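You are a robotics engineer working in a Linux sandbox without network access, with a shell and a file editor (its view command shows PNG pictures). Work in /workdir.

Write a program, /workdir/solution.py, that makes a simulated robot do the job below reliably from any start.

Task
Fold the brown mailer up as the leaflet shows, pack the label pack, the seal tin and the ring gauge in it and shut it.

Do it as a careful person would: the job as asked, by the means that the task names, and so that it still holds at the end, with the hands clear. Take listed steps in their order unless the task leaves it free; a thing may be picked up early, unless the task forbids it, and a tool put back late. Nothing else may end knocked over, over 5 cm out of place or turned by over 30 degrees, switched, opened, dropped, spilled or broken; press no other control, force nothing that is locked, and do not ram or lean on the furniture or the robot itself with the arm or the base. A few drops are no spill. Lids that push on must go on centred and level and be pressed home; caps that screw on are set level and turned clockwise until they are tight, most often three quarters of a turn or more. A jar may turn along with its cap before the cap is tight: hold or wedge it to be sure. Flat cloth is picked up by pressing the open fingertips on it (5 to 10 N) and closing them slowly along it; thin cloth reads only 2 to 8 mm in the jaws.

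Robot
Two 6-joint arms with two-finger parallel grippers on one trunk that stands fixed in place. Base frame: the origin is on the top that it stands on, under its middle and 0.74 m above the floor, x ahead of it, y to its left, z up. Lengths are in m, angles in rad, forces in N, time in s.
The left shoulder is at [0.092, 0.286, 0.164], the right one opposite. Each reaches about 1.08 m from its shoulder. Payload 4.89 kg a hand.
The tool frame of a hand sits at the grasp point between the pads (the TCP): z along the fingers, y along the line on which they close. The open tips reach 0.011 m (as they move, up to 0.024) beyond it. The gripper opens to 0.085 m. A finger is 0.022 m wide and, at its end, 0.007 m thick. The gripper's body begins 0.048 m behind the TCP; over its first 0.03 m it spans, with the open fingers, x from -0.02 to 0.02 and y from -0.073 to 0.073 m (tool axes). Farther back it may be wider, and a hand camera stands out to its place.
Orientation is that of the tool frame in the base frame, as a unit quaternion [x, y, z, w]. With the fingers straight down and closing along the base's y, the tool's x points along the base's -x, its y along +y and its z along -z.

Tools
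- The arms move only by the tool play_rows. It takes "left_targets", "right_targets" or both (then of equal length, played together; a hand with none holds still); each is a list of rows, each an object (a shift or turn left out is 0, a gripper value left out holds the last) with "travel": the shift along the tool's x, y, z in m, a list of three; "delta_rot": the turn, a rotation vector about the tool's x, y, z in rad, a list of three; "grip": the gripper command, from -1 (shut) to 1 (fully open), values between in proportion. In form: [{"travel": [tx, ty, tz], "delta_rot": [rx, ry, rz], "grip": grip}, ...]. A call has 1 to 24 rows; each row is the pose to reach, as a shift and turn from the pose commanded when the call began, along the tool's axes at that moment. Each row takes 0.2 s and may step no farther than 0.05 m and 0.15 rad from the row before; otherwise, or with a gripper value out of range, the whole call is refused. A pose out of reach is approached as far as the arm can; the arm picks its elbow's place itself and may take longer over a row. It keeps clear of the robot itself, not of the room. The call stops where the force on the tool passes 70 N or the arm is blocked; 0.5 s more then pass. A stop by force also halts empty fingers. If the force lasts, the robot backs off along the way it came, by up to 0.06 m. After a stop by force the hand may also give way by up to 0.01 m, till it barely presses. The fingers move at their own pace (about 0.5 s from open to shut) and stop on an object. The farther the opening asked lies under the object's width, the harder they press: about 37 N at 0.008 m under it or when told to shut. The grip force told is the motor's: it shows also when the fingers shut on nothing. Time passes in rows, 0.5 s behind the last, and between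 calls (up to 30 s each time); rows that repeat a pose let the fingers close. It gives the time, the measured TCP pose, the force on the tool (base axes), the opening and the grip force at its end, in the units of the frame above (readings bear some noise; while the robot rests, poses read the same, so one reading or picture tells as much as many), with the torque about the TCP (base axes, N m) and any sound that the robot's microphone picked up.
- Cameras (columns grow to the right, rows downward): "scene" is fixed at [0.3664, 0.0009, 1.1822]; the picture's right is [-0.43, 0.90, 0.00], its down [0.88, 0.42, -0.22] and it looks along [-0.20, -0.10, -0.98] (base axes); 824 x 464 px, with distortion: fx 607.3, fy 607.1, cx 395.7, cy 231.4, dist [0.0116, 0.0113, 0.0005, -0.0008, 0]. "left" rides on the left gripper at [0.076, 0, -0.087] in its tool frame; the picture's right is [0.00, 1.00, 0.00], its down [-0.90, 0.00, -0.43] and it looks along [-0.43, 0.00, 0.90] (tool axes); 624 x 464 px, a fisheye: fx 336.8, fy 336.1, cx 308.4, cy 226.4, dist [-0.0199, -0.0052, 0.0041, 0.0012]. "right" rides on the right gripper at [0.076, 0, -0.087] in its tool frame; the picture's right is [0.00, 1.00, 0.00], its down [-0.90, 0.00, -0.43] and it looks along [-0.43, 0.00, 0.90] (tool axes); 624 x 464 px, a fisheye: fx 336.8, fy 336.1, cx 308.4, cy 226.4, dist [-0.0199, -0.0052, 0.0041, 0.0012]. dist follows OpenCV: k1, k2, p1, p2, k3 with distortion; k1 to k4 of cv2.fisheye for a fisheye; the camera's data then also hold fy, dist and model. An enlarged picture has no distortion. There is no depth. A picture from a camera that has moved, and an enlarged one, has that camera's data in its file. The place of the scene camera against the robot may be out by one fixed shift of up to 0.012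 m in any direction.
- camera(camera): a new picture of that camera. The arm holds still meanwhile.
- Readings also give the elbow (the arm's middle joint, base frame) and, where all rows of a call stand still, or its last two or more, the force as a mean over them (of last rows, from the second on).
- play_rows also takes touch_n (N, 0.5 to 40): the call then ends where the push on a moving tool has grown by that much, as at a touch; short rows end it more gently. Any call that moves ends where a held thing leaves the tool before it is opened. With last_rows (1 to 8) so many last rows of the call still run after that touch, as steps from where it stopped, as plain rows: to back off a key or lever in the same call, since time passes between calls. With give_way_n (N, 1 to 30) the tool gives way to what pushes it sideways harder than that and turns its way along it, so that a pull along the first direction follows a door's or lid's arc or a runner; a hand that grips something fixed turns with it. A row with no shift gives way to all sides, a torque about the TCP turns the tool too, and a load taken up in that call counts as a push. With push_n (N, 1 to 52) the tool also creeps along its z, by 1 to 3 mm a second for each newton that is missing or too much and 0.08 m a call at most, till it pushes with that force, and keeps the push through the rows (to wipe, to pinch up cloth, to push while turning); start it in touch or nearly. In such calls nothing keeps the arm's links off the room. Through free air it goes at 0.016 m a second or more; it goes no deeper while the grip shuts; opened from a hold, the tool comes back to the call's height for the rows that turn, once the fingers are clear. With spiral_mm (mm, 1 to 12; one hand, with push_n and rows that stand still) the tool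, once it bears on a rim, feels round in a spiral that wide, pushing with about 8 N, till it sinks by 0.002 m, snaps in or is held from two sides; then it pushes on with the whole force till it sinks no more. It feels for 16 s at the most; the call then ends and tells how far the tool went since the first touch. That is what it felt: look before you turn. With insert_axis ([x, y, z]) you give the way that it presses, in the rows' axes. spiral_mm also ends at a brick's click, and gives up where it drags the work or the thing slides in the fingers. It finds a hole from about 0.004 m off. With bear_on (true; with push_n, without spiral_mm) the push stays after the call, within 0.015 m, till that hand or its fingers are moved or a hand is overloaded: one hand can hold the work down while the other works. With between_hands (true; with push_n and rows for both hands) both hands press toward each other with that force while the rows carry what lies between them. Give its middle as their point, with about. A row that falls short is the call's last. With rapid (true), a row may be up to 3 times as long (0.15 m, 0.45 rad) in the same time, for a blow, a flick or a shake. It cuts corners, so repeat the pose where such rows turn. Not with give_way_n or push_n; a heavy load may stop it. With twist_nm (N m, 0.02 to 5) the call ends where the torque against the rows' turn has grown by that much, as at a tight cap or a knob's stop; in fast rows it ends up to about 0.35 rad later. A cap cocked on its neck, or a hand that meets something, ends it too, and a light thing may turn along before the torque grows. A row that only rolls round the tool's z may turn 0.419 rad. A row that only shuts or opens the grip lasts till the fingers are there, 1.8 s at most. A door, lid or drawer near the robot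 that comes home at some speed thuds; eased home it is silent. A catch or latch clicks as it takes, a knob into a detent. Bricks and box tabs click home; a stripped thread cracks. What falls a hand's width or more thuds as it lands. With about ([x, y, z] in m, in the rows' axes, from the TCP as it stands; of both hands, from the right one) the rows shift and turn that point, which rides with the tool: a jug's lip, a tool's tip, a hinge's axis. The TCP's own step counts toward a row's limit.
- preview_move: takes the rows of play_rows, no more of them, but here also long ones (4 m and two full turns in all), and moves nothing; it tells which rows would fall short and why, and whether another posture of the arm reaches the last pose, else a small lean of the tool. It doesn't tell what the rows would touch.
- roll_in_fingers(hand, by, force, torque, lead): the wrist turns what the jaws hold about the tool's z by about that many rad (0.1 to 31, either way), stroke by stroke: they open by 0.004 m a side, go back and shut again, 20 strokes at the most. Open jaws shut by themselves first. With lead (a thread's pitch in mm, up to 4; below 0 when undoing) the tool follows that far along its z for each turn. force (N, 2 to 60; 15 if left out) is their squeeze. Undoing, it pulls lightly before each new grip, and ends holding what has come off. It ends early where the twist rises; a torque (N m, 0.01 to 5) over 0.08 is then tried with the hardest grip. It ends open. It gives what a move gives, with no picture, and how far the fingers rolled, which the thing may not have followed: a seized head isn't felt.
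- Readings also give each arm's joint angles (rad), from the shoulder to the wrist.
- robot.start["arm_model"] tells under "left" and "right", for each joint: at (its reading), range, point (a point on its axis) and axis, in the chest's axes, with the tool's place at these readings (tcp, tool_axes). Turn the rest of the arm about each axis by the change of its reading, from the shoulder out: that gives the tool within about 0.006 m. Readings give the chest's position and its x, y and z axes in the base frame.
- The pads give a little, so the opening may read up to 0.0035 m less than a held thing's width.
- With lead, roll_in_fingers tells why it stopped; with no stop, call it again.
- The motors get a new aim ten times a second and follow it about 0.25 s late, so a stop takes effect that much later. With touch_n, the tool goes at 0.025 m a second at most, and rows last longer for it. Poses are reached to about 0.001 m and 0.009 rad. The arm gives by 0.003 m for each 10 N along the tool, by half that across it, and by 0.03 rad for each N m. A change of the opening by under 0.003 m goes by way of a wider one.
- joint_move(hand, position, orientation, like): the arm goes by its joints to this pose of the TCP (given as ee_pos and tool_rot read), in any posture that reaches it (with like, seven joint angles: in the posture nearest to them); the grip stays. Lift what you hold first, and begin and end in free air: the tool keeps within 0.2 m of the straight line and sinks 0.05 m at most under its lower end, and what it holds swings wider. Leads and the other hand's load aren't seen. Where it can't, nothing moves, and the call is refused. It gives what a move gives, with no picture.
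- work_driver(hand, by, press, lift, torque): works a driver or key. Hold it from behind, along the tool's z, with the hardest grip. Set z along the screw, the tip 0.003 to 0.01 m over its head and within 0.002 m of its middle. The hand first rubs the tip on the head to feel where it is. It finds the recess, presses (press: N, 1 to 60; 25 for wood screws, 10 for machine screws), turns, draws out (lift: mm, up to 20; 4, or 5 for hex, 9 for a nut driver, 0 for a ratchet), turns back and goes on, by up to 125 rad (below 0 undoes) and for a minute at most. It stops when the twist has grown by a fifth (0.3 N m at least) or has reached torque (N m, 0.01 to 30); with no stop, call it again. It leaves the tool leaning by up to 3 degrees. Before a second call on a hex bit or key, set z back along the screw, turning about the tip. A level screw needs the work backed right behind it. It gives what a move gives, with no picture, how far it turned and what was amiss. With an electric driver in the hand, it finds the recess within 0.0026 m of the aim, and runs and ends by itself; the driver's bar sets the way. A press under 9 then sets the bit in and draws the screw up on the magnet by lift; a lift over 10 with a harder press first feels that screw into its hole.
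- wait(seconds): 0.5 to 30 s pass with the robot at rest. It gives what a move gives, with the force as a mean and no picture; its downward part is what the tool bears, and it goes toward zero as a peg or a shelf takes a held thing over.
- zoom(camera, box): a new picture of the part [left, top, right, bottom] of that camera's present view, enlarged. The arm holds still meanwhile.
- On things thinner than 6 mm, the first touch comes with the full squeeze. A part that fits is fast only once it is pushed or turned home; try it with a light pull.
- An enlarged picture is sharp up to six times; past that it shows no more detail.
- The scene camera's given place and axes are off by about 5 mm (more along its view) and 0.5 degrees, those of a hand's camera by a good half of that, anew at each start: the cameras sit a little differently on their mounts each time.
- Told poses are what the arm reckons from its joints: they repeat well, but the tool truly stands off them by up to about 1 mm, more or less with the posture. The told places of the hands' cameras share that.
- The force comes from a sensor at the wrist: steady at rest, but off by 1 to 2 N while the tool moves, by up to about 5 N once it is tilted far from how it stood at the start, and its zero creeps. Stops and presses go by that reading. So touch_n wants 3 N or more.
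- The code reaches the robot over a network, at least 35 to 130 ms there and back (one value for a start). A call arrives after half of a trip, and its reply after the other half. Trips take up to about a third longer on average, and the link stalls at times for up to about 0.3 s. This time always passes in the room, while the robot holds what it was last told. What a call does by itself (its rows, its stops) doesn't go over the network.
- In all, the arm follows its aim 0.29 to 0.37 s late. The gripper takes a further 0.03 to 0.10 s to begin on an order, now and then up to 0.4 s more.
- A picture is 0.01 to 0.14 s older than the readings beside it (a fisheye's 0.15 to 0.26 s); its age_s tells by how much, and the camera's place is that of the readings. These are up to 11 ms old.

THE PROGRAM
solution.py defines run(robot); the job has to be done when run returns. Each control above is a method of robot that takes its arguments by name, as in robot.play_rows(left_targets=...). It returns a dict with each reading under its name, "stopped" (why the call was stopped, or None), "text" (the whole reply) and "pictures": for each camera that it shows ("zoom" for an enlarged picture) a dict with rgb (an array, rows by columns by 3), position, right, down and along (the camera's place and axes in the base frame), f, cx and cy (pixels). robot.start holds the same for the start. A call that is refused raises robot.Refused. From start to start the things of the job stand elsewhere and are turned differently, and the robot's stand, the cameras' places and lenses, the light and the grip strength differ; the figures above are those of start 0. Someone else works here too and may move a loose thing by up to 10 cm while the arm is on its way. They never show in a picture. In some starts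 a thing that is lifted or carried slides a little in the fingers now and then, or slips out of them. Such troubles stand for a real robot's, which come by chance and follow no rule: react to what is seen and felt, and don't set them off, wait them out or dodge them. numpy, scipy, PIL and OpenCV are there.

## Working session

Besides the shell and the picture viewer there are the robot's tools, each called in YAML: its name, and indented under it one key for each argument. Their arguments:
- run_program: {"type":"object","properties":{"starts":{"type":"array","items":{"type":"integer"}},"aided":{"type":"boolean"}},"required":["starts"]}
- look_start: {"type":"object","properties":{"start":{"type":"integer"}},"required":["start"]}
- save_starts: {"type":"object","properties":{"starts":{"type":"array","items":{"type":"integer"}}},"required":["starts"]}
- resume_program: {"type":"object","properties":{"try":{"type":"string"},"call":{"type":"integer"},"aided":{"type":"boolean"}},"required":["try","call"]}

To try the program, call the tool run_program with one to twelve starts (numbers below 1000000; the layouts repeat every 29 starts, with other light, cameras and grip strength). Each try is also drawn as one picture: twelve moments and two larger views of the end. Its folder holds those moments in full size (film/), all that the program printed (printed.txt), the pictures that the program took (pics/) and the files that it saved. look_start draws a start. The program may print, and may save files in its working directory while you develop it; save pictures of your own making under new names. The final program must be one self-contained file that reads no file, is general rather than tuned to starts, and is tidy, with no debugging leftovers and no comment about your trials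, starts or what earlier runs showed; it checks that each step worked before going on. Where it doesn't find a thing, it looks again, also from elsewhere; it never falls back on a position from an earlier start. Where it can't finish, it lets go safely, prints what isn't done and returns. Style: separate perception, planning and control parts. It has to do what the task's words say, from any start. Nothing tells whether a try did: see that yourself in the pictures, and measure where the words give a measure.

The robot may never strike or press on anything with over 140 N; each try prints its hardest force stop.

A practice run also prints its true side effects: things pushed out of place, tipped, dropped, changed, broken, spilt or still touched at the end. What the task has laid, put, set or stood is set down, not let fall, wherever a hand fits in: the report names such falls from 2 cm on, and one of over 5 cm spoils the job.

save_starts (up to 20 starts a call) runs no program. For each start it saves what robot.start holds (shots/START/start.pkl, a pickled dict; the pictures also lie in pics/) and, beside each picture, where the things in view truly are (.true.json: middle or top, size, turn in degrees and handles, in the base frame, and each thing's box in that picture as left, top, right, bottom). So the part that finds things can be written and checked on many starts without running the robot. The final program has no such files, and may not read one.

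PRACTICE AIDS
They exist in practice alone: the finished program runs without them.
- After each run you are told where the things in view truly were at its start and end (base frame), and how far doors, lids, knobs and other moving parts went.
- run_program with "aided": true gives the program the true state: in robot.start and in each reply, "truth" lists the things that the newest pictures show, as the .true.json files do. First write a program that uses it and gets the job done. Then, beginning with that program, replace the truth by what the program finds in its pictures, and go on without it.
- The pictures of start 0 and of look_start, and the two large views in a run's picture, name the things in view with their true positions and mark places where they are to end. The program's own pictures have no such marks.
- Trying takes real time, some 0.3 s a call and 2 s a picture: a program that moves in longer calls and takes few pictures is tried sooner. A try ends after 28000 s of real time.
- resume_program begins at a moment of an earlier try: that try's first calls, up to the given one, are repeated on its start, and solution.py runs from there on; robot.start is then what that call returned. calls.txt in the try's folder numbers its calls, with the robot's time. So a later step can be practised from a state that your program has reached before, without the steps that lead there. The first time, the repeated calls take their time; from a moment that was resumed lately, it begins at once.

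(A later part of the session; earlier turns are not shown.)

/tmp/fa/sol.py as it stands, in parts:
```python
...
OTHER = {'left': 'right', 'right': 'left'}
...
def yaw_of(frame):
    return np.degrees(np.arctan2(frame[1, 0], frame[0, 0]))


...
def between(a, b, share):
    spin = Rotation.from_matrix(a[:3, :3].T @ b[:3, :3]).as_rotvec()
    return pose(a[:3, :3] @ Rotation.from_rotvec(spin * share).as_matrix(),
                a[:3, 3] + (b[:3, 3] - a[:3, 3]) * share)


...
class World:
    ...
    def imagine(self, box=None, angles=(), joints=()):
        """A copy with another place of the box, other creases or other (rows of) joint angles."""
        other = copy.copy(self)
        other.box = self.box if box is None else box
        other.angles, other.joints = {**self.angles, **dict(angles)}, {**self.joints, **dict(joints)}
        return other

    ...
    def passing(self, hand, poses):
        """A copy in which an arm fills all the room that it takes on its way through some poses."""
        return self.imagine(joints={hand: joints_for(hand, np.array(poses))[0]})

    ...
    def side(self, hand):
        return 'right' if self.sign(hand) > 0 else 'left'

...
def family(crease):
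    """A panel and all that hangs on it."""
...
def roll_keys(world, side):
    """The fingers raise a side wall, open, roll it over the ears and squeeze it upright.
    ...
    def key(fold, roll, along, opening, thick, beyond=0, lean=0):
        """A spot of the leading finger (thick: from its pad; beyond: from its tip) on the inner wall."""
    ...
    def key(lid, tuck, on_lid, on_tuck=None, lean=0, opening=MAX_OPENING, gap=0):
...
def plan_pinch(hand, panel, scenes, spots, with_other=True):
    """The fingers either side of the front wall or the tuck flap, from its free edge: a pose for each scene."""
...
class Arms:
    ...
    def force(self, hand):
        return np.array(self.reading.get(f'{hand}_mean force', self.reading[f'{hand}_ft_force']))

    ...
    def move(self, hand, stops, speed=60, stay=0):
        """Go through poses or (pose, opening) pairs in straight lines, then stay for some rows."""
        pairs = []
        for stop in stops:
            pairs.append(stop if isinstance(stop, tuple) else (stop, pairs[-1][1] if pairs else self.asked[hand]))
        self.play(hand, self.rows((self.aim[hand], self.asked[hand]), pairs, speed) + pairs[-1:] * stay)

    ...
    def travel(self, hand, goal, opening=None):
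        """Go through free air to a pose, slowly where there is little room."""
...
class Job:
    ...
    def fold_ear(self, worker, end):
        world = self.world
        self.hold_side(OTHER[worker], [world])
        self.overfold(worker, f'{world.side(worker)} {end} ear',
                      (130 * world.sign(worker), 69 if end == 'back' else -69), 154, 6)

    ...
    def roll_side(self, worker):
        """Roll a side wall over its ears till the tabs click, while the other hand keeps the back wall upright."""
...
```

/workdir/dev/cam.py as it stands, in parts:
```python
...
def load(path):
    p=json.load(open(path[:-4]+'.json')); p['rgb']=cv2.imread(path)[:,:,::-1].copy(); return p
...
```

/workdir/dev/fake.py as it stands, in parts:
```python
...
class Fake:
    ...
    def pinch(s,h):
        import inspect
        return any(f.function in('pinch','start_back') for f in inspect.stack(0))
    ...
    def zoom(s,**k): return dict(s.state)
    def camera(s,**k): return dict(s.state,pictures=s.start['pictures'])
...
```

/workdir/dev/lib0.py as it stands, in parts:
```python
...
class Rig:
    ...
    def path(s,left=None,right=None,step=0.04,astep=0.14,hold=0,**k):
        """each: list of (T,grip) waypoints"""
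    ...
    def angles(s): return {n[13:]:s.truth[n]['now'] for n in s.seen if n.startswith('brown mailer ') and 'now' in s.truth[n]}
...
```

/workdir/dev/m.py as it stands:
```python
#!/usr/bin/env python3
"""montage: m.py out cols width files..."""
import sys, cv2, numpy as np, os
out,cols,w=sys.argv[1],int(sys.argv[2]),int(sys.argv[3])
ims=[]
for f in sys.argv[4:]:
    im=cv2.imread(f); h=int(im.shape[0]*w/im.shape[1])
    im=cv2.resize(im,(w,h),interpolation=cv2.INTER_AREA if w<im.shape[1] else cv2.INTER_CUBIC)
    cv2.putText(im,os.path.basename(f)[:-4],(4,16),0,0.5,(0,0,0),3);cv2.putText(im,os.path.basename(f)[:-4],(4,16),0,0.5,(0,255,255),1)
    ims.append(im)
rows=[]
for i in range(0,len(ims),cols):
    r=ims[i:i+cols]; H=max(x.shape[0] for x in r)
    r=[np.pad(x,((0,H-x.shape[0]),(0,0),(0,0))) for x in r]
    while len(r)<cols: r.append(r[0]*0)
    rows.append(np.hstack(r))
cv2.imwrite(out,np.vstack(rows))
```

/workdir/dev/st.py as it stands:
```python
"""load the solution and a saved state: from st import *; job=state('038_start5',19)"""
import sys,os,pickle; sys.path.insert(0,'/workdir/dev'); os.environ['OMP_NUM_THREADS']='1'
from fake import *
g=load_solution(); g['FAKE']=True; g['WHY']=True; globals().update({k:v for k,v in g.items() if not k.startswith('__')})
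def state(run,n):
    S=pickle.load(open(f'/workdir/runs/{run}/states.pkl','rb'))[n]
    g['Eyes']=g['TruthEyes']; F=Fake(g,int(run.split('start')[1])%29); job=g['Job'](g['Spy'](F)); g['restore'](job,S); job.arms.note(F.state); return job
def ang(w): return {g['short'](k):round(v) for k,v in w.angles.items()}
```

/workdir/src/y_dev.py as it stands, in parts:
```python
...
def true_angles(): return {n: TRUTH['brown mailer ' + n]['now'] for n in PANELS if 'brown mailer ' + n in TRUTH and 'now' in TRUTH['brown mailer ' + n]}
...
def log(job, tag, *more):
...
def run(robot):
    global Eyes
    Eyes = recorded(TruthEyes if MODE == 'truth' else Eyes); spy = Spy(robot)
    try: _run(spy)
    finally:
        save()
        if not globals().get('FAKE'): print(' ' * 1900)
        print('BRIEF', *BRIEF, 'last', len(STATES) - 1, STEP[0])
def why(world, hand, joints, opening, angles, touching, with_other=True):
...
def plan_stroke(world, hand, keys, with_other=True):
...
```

```bash
cd /workdir; cat > /tmp/t.py <<'EOF'
import sys; sys.path.insert(0,'/workdir/dev')
from st import *
for run,n,h in (('038_start8',8,'left'),('038_start18',7,'right'),('038_start22',5,'left'),('038_start5',7,'right')):
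    job=state(run,n); w=job.world; print(run,w.box[:2,3], round(yaw_of(w.box)),w.angles['back wall'],w.angles[w.side(h)+' back ear'],w.angles[w.side(h)+' lid wing'])
    try: job.fold_ear(h,'back')
    except Failed as e: pass
EOF
python3 /tmp/t.py; grep -h -A2 "back ear" runs/038_start{1,7,9,16,23,26}/printed.txt | grep over | cut -c1-110
```

```text
038_start8 [359.  -1.] 91 70.4 -0.9 -1.1
  fixed right floor 0.4 (-10,-20|60) [-182.    8.    7.]
  why the left hand has no room at pose 6 of 20 {'right back ear': np.float64(46.761538461538464)} reachable 2519
     (50,-10|-120) {}
     (50,-10|60) {}
     (50,-20|-135) {}
038_start18 [359. -39.] 89 72.3 -0.9 -4.7
  fixed left floor 0.4 (10,-20|120) [182.   8.   7.]
  why the right hand has no room at pose 5 of 20 {'left back ear': np.float64(34.84615384615385)} reachable 2297
     (-50,-10|-60) {}
     (-50,-10|120) {}
     (-50,-20|-45) {}
038_start22 [329.  -1.] 90 77.1 -0.9 0.9
  fixed right floor 0.4 (-10,-20|60) [-182.    8.    7.]
  why the left hand has no room at pose 7 of 20 {'right back ear': np.float64(58.67692307692308)} reachable 2563
     (40,-10|0) {}
     (40,-10|180) {}
     (40,-20|30) {}
038_start5 [380. -39.] 89 71.5 -1.0 -1.1
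  fixed left floor 0.3 (10,-20|120) [182.   8.   7.]
  plan right 112.2 (-50,-10|-60) (-50,-10|-45) (-40,-10|-30) (-30,-10|-15) (-20,-10|0) (-10,-10|15) (-20,-10|0)
115 251s over F [0,2,25] [0,-1,0] bw=72 lbe=157 box [ 0 -3  2] 1 0
137 314s over F [0,-1,0] [0,2,25] bw=67 rbe=162 box [ 1 -6  2] -1 0
113 258s over F [0,-1,1] [0,4,26] bw=74 rbe=152
135 325s over F [-1,4,26] [0,-1,0] bw=70 lbe=159 box [-1 -4  2] 2 0
142 323s over F [0,0,0] [1,3,25] bw=74 rbe=157 box [ 0 -4  2] 0 0
162 387s over F [-1,5,24] [0,0,0] bw=72 lbe=161 box [ 0 -5  2] 2 0
167 353s over F [0,2,25] [-3,-1,0] bw=76 lbe=151
189 424s over F [1,-1,-1] [-4,3,25] bw=72 rbe=158 box [ 0 -3  2] -1 0
138 295s over F [0,5,25] [-1,-1,-1] bw=72 lbe=151
160 362s over F [0,0,0] [-1,4,24] bw=69 rbe=159 box [ 1 -4  2] -1 0
128 285s over F [1,1,1] [-1,4,25] bw=69 rbe=156 box [ 0 -4  2] -1 0
149 351s over F [0,7,26] [-1,0,0] lbe=158 box [ 0 -4  2] 1 0
```

```bash
cd /workdir; sed -n '222,233p' runs/038_start16/calls.txt | tr '\n' ';'; ls runs/038_start16/film | tr '\n' ' '; cat > /tmp/t.py <<'EOF'
import sys; sys.path.insert(0,'/workdir/dev')
from st import *
for run,n,h in (('038_start16',12,'right'),('038_start23',11,'right'),('038_start9',11,'left')):
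    job=state(run,n); w=job.world; print(run,w.box[:2,3], round(yaw_of(w.box)),ang(w))
    try: job.roll_side(h)
    except Failed as e: pass
EOF
python3 /tmp/t.py;  grep -v '^ *$' runs/038_start16/printed.txt | sed -n '/== 9/,/== 12/p' | cut -c1-130
```

```text
222 499.9 s camera;223 505.9 s play_rows;224 507.5 s play_rows;225 509.1 s play_rows;226 511.1 s play_rows;227 514.1 s play_rows;228 518.4 s play_rows;229 524.0 s play_rows;230 526.5 s play_rows;231 529.1 s play_rows;232 530.3 s play_rows;233 532.6 s play_rows;00_0s.png 01_44s.png 02_70s.png 03_118s.png 04_167s.png 05_231s.png 06_290s.png 07_411s.png 08_573s.png 09_752s.png 10_847s.png 11_945s.png 038_start16 [385.   0.] 90 {'f': 0, 'fw': 86, 'bw': 74, 'lid': 1, 'tf': 0, 'lfe': 89, 'lbe': 89, 'llw': 1, 'low': 26, 'lwt': 1, 'liw': 1, 'rfe': 92, 'rbe': 93, 'rlw': 1, 'row': 0, 'rwt': 0, 'riw': 0}
  plan right 16.8 (-15,-5|90) (-10,-5|90) (-5,-5|90) (0,-5|90) (0,-10|90) (0,-15|90) (0,-20|90) (0,-25|90)
  fixed left tuck flap 1.1 (0,-2|0) [  0.  51. 207.]
038_start23 [386.  39.] 90 {'f': 0, 'fw': 86, 'bw': 70, 'lid': 0, 'tf': 0, 'lfe': 90, 'lbe': 88, 'llw': 1, 'low': 26, 'lwt': 1, 'liw': 1, 'rfe': 91, 'rbe': 94, 'rlw': -1, 'row': 0, 'rwt': -1, 'riw': 1}
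  plan right 16.9 (-15,-5|90) (-10,-5|90) (-5,-5|90) (0,-5|90) (0,-10|90) (0,-15|90) (0,-20|90) (0,-25|90)
  fixed left tuck flap 1.2 (0,-1|0) [  0.  53. 207.]
038_start9 [374. -20.] 90 {'f': 0, 'fw': 86, 'bw': 72, 'lid': 0, 'tf': 0, 'lfe': 94, 'lbe': 95, 'llw': 1, 'low': 0, 'lwt': -1, 'liw': 0, 'rfe': 93, 'rbe': 92, 'rlw': 1, 'row': 26, 'rwt': 1, 'riw': 1}
  plan left 16.9 (15,-5|90) (10,-5|90) (5,-5|90) (0,-5|90) (0,-10|90) (0,-15|90) (0,-20|90) (0,-25|90)
  fixed right tuck flap 1.1 (0,-1|180) [  0.  52. 207.]
== 9 folding the right back ear 179
189 424s over F [1,-1,-1] [-4,3,25] bw=72 rbe=158 box [ 0 -3  2] -1 0
194 434s after F [1,0,-2] [-4,3,25] rbe=94
== 10 folding the right front ear 194
197 452s over F [1,1,-1] [-3,3,25] rfe=156
201 459s after F [1,0,-2] [-3,3,25] rfe=92
== 11 folding the left outer wall 207
213 484s tipped F [0,2,0] [0,0,-1] fw=89 low=53 box [-42   0  82] 0 56
222 500s after F [1,0,-2] [-4,-1,1] fw=86 low=26
== 12 locking the left outer wall 222
```

```bash
cd /workdir; cat > /tmp/t.py <<'EOF'
import pickle,glob,numpy as np
for f in sorted(glob.glob('runs/038*/seen.pkl')):
    D=pickle.load(open(f,'rb')); out=[]
    for r in D['records']:
        if r['name']=='locate':
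            n=r['args'][0]; a=r['before']['things'].get(n); b=r['after']['things'][n]
            if a is not None and np.linalg.norm(a[:3,3]-b[:3,3])>2.5: out.append((r['step'],D['views'][r['views'][0]]['call'],(b-a)[:3,3].round().tolist()))
        if r['name'] in('track','calibrate'):
            a,b=r['before']['box'],r['after']['box']
            if np.linalg.norm(a[:3,3]-b[:3,3])>7: out.append((r['step'],D['views'][r['views'][0]]['call'],(b-a)[:3,3].round().tolist()))
    print(f[9:17],len(D['views']),out)
EOF
python3 /tmp/t.py; sed -n '1,12p' runs/038_start8/printed.txt | cut -c1-150; grep -h slipped runs/038*/printed.txt
```

```text
start1/s 32 [('locking the left outer wall', 201, [136.0, -89.0, 0.0]), ('folding the right outer wall', 213, [56.0, 306.0, 0.0])]
start15/ 10 []
start16/ 57 [('locking the left outer wall', 241, [19.0, 3.0, 0.0]), ('folding the right outer wall', 256, [-12.0, -1.0, 0.0]), ('folding the tuck flap', 399, [12.0, -44.0, 0.0]), ('folding the lid', 410, [138.0, -144.0, 0.0])]
start18/ 20 []
start22/ 20 []
start23/ 36 [('locking the left outer wall', 218, [139.0, -95.0, 0.0]), ('folding the right outer wall', 230, [196.0, 226.0, 0.0])]
start26/ 52 [('folding the lid', 381, [-17.0, -2.0, 0.0])]
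start3/s 16 []
start5/s 49 [('folding the lid', 349, [13.0, -1.0, 0.0])]
start7/s 49 [('folding the lid', 354, [31.0, -4.0, 0.0])]
start8/s 28 []
start9/s 53 [('folding the lid', 385, [14.0, -2.0, 0.0])]
  places [356.   0.] [356.   0.]
== 0 moving the seal tin aside 27
33 56s grip left 52.1 F [0,2,0] [0,1,0] 
  # 34 play_rows stopped in row 3 (left hand): the held thing left the tool; the commanded pose is now the measured one
a thing slipped out of the left hand
49 82s grip left 52.1 F [0,1,0] [0,1,-1] 
56 94s felt 2.5 F [0,1,3] [0,2,-1] 
65 105s after F [0,1,-2] [-1,2,-1] 
== 1 folding the front wall 65
78 131s table -0.5 F [7,-1,28] [0,1,3] 
81 136s edge 6.2 F [4,4,26] [-3,-14,0] 
82 137s start F [4,5,26] [-1,-10,1] fw=29 box [-1  2  2] 0 0
a thing slipped out of the left hand
```

```bash
cd /workdir; cat > /tmp/e.py <<'EOF'
STOP = 'folding the left outer'
def roll_side(self, worker):
    world, arms, holder = self.world, self.arms, OTHER[worker]
    upright = world.imagine(angles={'back wall': 91})
    keys = roll_keys(upright, world.side(worker))
    poses = plan_stroke(upright, worker, keys, with_other=False)[1]
    held, found = plan_pinch(holder, 'tuck flap', [upright.passing(worker, poses), world], (0, 20, 40))
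    self.pinch(holder, [found, held], 76)
    arms.move(holder, [between(found, held, 0.5), held], 40, stay=1)
    world.angles.update(upright.angles)
    arms.travel(worker, poses[0], keys[0].opening)
    stops = [(at, key.opening) for at, key in zip(poses, keys)]
    arms.move(worker, stops[1:-4], 45, stay=2)
    F0, T0 = arms.force(worker), np.array(arms.reading[worker + '_torque'])
    for a, b in zip(stops[-5:], stops[-4:]):
        for k in ((1,) if b is stops[-4] else (1/3, 2/3, 1)):
            at = between(a[0], b[0], k); arms.move(worker, [(at, a[1] + (b[1] - a[1]) * k)], 40, stay=2)
            R = at[:3, :3].T; F = R @ (arms.force(worker) - F0); T = 1000 * R @ (np.array(arms.reading[worker + '_torque']) - T0)
            self.log('s', round(world.opening[worker]), 'tool F', F.round(), 'T', T.round(), 'wall', [round(true_angles()[n]) for n in family(world.side(worker) + ' outer wall')])
    p = arms.robot.camera(camera='scene')['pictures']['scene']; d = at[:3, 3] / 1000 - p['position']; z = d @ p['along']
    u = p['cx'] + p['f'] * (d @ p['right']) / z; v = p['cy'] + p['f'] * (d @ p['down']) / z
    arms.robot.zoom(camera='scene', box=[int(u - 70), int(v - 55), int(u + 70), int(v + 25)]); arms.robot.camera(camera=holder); arms.robot.camera(camera=worker)
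    raise SystemExit
Job.roll_side = roll_side
_r2 = run
def run(robot):
    try: _r2(robot)
    except SystemExit: pass
EOF
sed -i "s/        if not globals().get('FAKE'): print(' ' \* 1900)\n//" src/y_dev.py; python3 - <<'EOF'
s=open('/workdir/src/y_dev.py').read()
s=s.replace("        if not globals().get('FAKE'): print(' ' * 1900)\n","        if not globals().get('FAKE') and not globals().get('STATE'): print(' ' * 1900)\n")
open('/workdir/src/y_dev.py','w').write(s)
EOF
dev/R 038_start5 10 /tmp/e.py; python3 dev/fake.py 5 2>&1 | tail -8
```

```text
call 168
  places [374. -40.] [374. -40.]
== 10 locking the right outer wall 168
BRIEF last 10 locking the right outer wall
MB 116 cpu 0.7 sim 39
```

resume_program:
  try: "runs/038_start5"
  call: 168
  aided: true

```text
start 5: the program ran to its end; ended at 449 s after 22 calls; force stops 0; side effects: sample mailer flap is still touched; sample mailer right side is still touched; sample mailer right inner is still touched; picture: runs/039_start5/film.png
truly, at the start (base frame, m): brown mailer middle [0.254, 0.073, 0.002], turned 124.0 degrees; label pack middle [0.186, -0.335, 0.008], turned 70.0 degrees; brown mailer inside top [0.251, 0.071, 0.003], turned 124.0 degrees; seal tin middle [0.29, 0.308, 0.008], turned -51.0 degrees; ring gauge middle [-0.001, 0.285, 0.008], turned -124.0 degrees; brown mailer left front ear middle [0.392, 0.028, 0.002], turned to -0.0 degrees (shut 90.0, open 0.0); brown mailer left inner wall middle [0.367, -0.092, 0.002], turned to 0.0 degrees (shut 90.0, open 0.0); brown mailer left wall top middle [0.347, -0.062, 0.002], turned to 0.0 degrees (shut 90.0, open 0.0); brown mailer left outer wall middle [0.326, -0.032, 0.002], turned to -0.0 degrees (shut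 90.0, open 0.0); brown mailer front wall middle [0.328, 0.124, 0.002], turned to 0.0 degrees (shut 90.0, open 0.0); brown mailer left back ear middle [0.246, -0.072, 0.002], turned to 0.0 degrees (shut 90.0, open 0.0); brown mailer right front ear middle [0.263, 0.218, 0.002], turned to -0.0 degrees (shut 90.0, open 0.0); brown mailer back wall middle [0.18, 0.023, 0.002], turned to -0.0 degrees (shut 90.0, open 0.0)
truly, at the end (base frame, m): brown mailer middle [0.376, -0.039, 0.002], turned 90.0 degrees; label pack middle [0.186, -0.335, 0.008], turned 70.0 degrees; brown mailer inside top [0.372, -0.039, 0.003], turned 90.0 degrees; seal tin middle [0.29, 0.308, 0.008], turned -51.0 degrees; ring gauge middle [-0.001, 0.285, 0.008], turned -124.0 degrees; brown mailer right inner wall middle [0.376, 0.042, 0.037], turned to 87.2 degrees (shut 90.0, open 0.0); brown mailer right outer wall middle [0.376, 0.055, 0.035], turned to 89.1 degrees (shut 90.0, open 0.0); brown mailer tuck flap middle [0.322, -0.039, 0.208], turned to 0.2 degrees (shut 90.0, open 0.0); brown mailer right front ear middle [0.41, 0.052, 0.036], turned to 89.4 degrees (shut 90.0, open 0.0); brown mailer right wall top middle [0.376, 0.052, 0.069], turned to 81.2 degrees (shut 90.0, open 0.0); brown mailer front wall middle [0.436, -0.038, 0.035], turned to 84.4 degrees (shut 90.0, open 0.0); brown mailer right lid wing middle [0.32, 0.068, 0.124], turned to 1.1 degrees (shut 90.0, open 0.0); brown mailer lid middle [0.32, -0.039, 0.124], turned to 0.9 degrees (shut 90.0, open 0.0); brown mailer back wall middle [0.32, -0.039, 0.035], turned to 89.9 degrees (shut 90.0, open 0.0); brown mailer left lid wing middle [0.321, -0.146, 0.123], turned to -1.0 degrees (shut 90.0, open 0.0); brown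 mailer left front ear middle [0.411, -0.126, 0.036], turned to 96.7 degrees (shut 90.0, open 0.0)
truly, parts that move: brown mailer left front ear turns from 90 (shut) to 0 (open) degrees: -0 at the start, -9.4 to 164 on the way, 96.7 at the end; brown mailer left inner wall turns from 90 (shut) to 0 (open) degrees: 0 at the start, 0 to 1 on the way, 0.5 at the end; brown mailer left wall top turns from 90 (shut) to 0 (open) degrees: 0 at the start, -0.9 to 0 on the way, -0.6 at the end; brown mailer left outer wall turns from 90 (shut) to 0 (open) degrees: -0 at the start, -0.2 to 2.2 on the way, 0.1 at the end; brown mailer front wall turns from 90 (shut) to 0 (open) degrees: 0 at the start, 0 to 141 on the way, 84.4 at the end; brown mailer left back ear turns from 90 (shut) to 0 (open) degrees: 0 at the start, -4.9 to 163.3 on the way, 96.6 at the end; brown mailer right front ear turns from 90 (shut) to 0 (open) degrees: -0 at the start, -9.4 to 153.5 on the way, 89.4 at the end; brown mailer back wall turns from 90 (shut) to 0 (open) degrees: -0 at the start, -0 to 138 on the way, 89.9 at the end
  places [374. -40.] [374. -40.]
== 10 locking the right outer wall 168
177 435s s 52 tool F [-0. -0. -0.] T [108.  80.  28.] wall [90, 95, 23] F [-1,2,2] [0,0,0] fw=85 bw=90 lfe=97 lbe=97 rfe=90 rbe=92 row=90 rwt=95 riw=23 box [ 0 -2  2] 0 0
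178 437s s 49 tool F [0. 0. 0.] T [126.  50.  14.] wall [90, 97, 28] F [-1,2,2] [-1,0,0] rwt=97 riw=28
179 438s s 46 tool F [ 1. -0. -1.] T [139. -40.  10.] wall [90, 98, 32] F [-1,3,3] [-1,0,0] rwt=98 riw=32
180 439s s 44 tool F [-1. -1.  0.] T [ 98. 150.   2.] wall [90, 99, 38] F [-2,2,1] [-1,0,0] riw=38
181 441s s 39 tool F [-0. -1.  1.] T [ 90. 110.  20.] wall [90, 99, 46] F [-2,3,1] [-1,0,0] riw=46
182 442s s 34 tool F [-0. -1.  1.] T [161. -50.   9.] wall [90, 99, 52] F [-2,2,1] [0,0,0] riw=52
183 444s s 29 tool F [-0. -1.  1.] T [18. 90.  8.] wall [90, 99, 59] F [-2,2,1] [0,0,0] riw=59
184 445s s 25 tool F [ 1. -2. -1.] T [365.  60.  93.] wall [89, 97, 65] F [-3,3,3] [0,0,0] rbe=90 riw=65
185 447s s 22 tool F [ 4. -5. -4.] T [404. -20. 199.] wall [89, 88, 78] F [-6,4,7] [1,0,0] rwt=88 riw=78
186 448s s 20 tool F [ 5. -8. -7.] T [552.  -0. 379.] wall [89, 81, 87] F [-9,4,11] [3,0,-1] rwt=81 riw=87 box [ 1 -2  2] 0 0
190 448s after F [-9,4,11] [3,0,-1]  box [ 1 -2  2] 0 0
BRIEF last 10 locking the right outer wall
```

```bash
cd /workdir; ls runs/039_start5/pics; python3 dev/m.py view/a.png 3 500 runs/039_start5/pics/*zoom.png $(ls runs/039_start5/pics/*{left,right}.png | tail -2)
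```

```text
207_right.json
207_right.png
228_scene.json
228_scene.png
229_zoom.json
229_zoom.png
230_right.json
230_right.png
231_left.json
231_left.png
```

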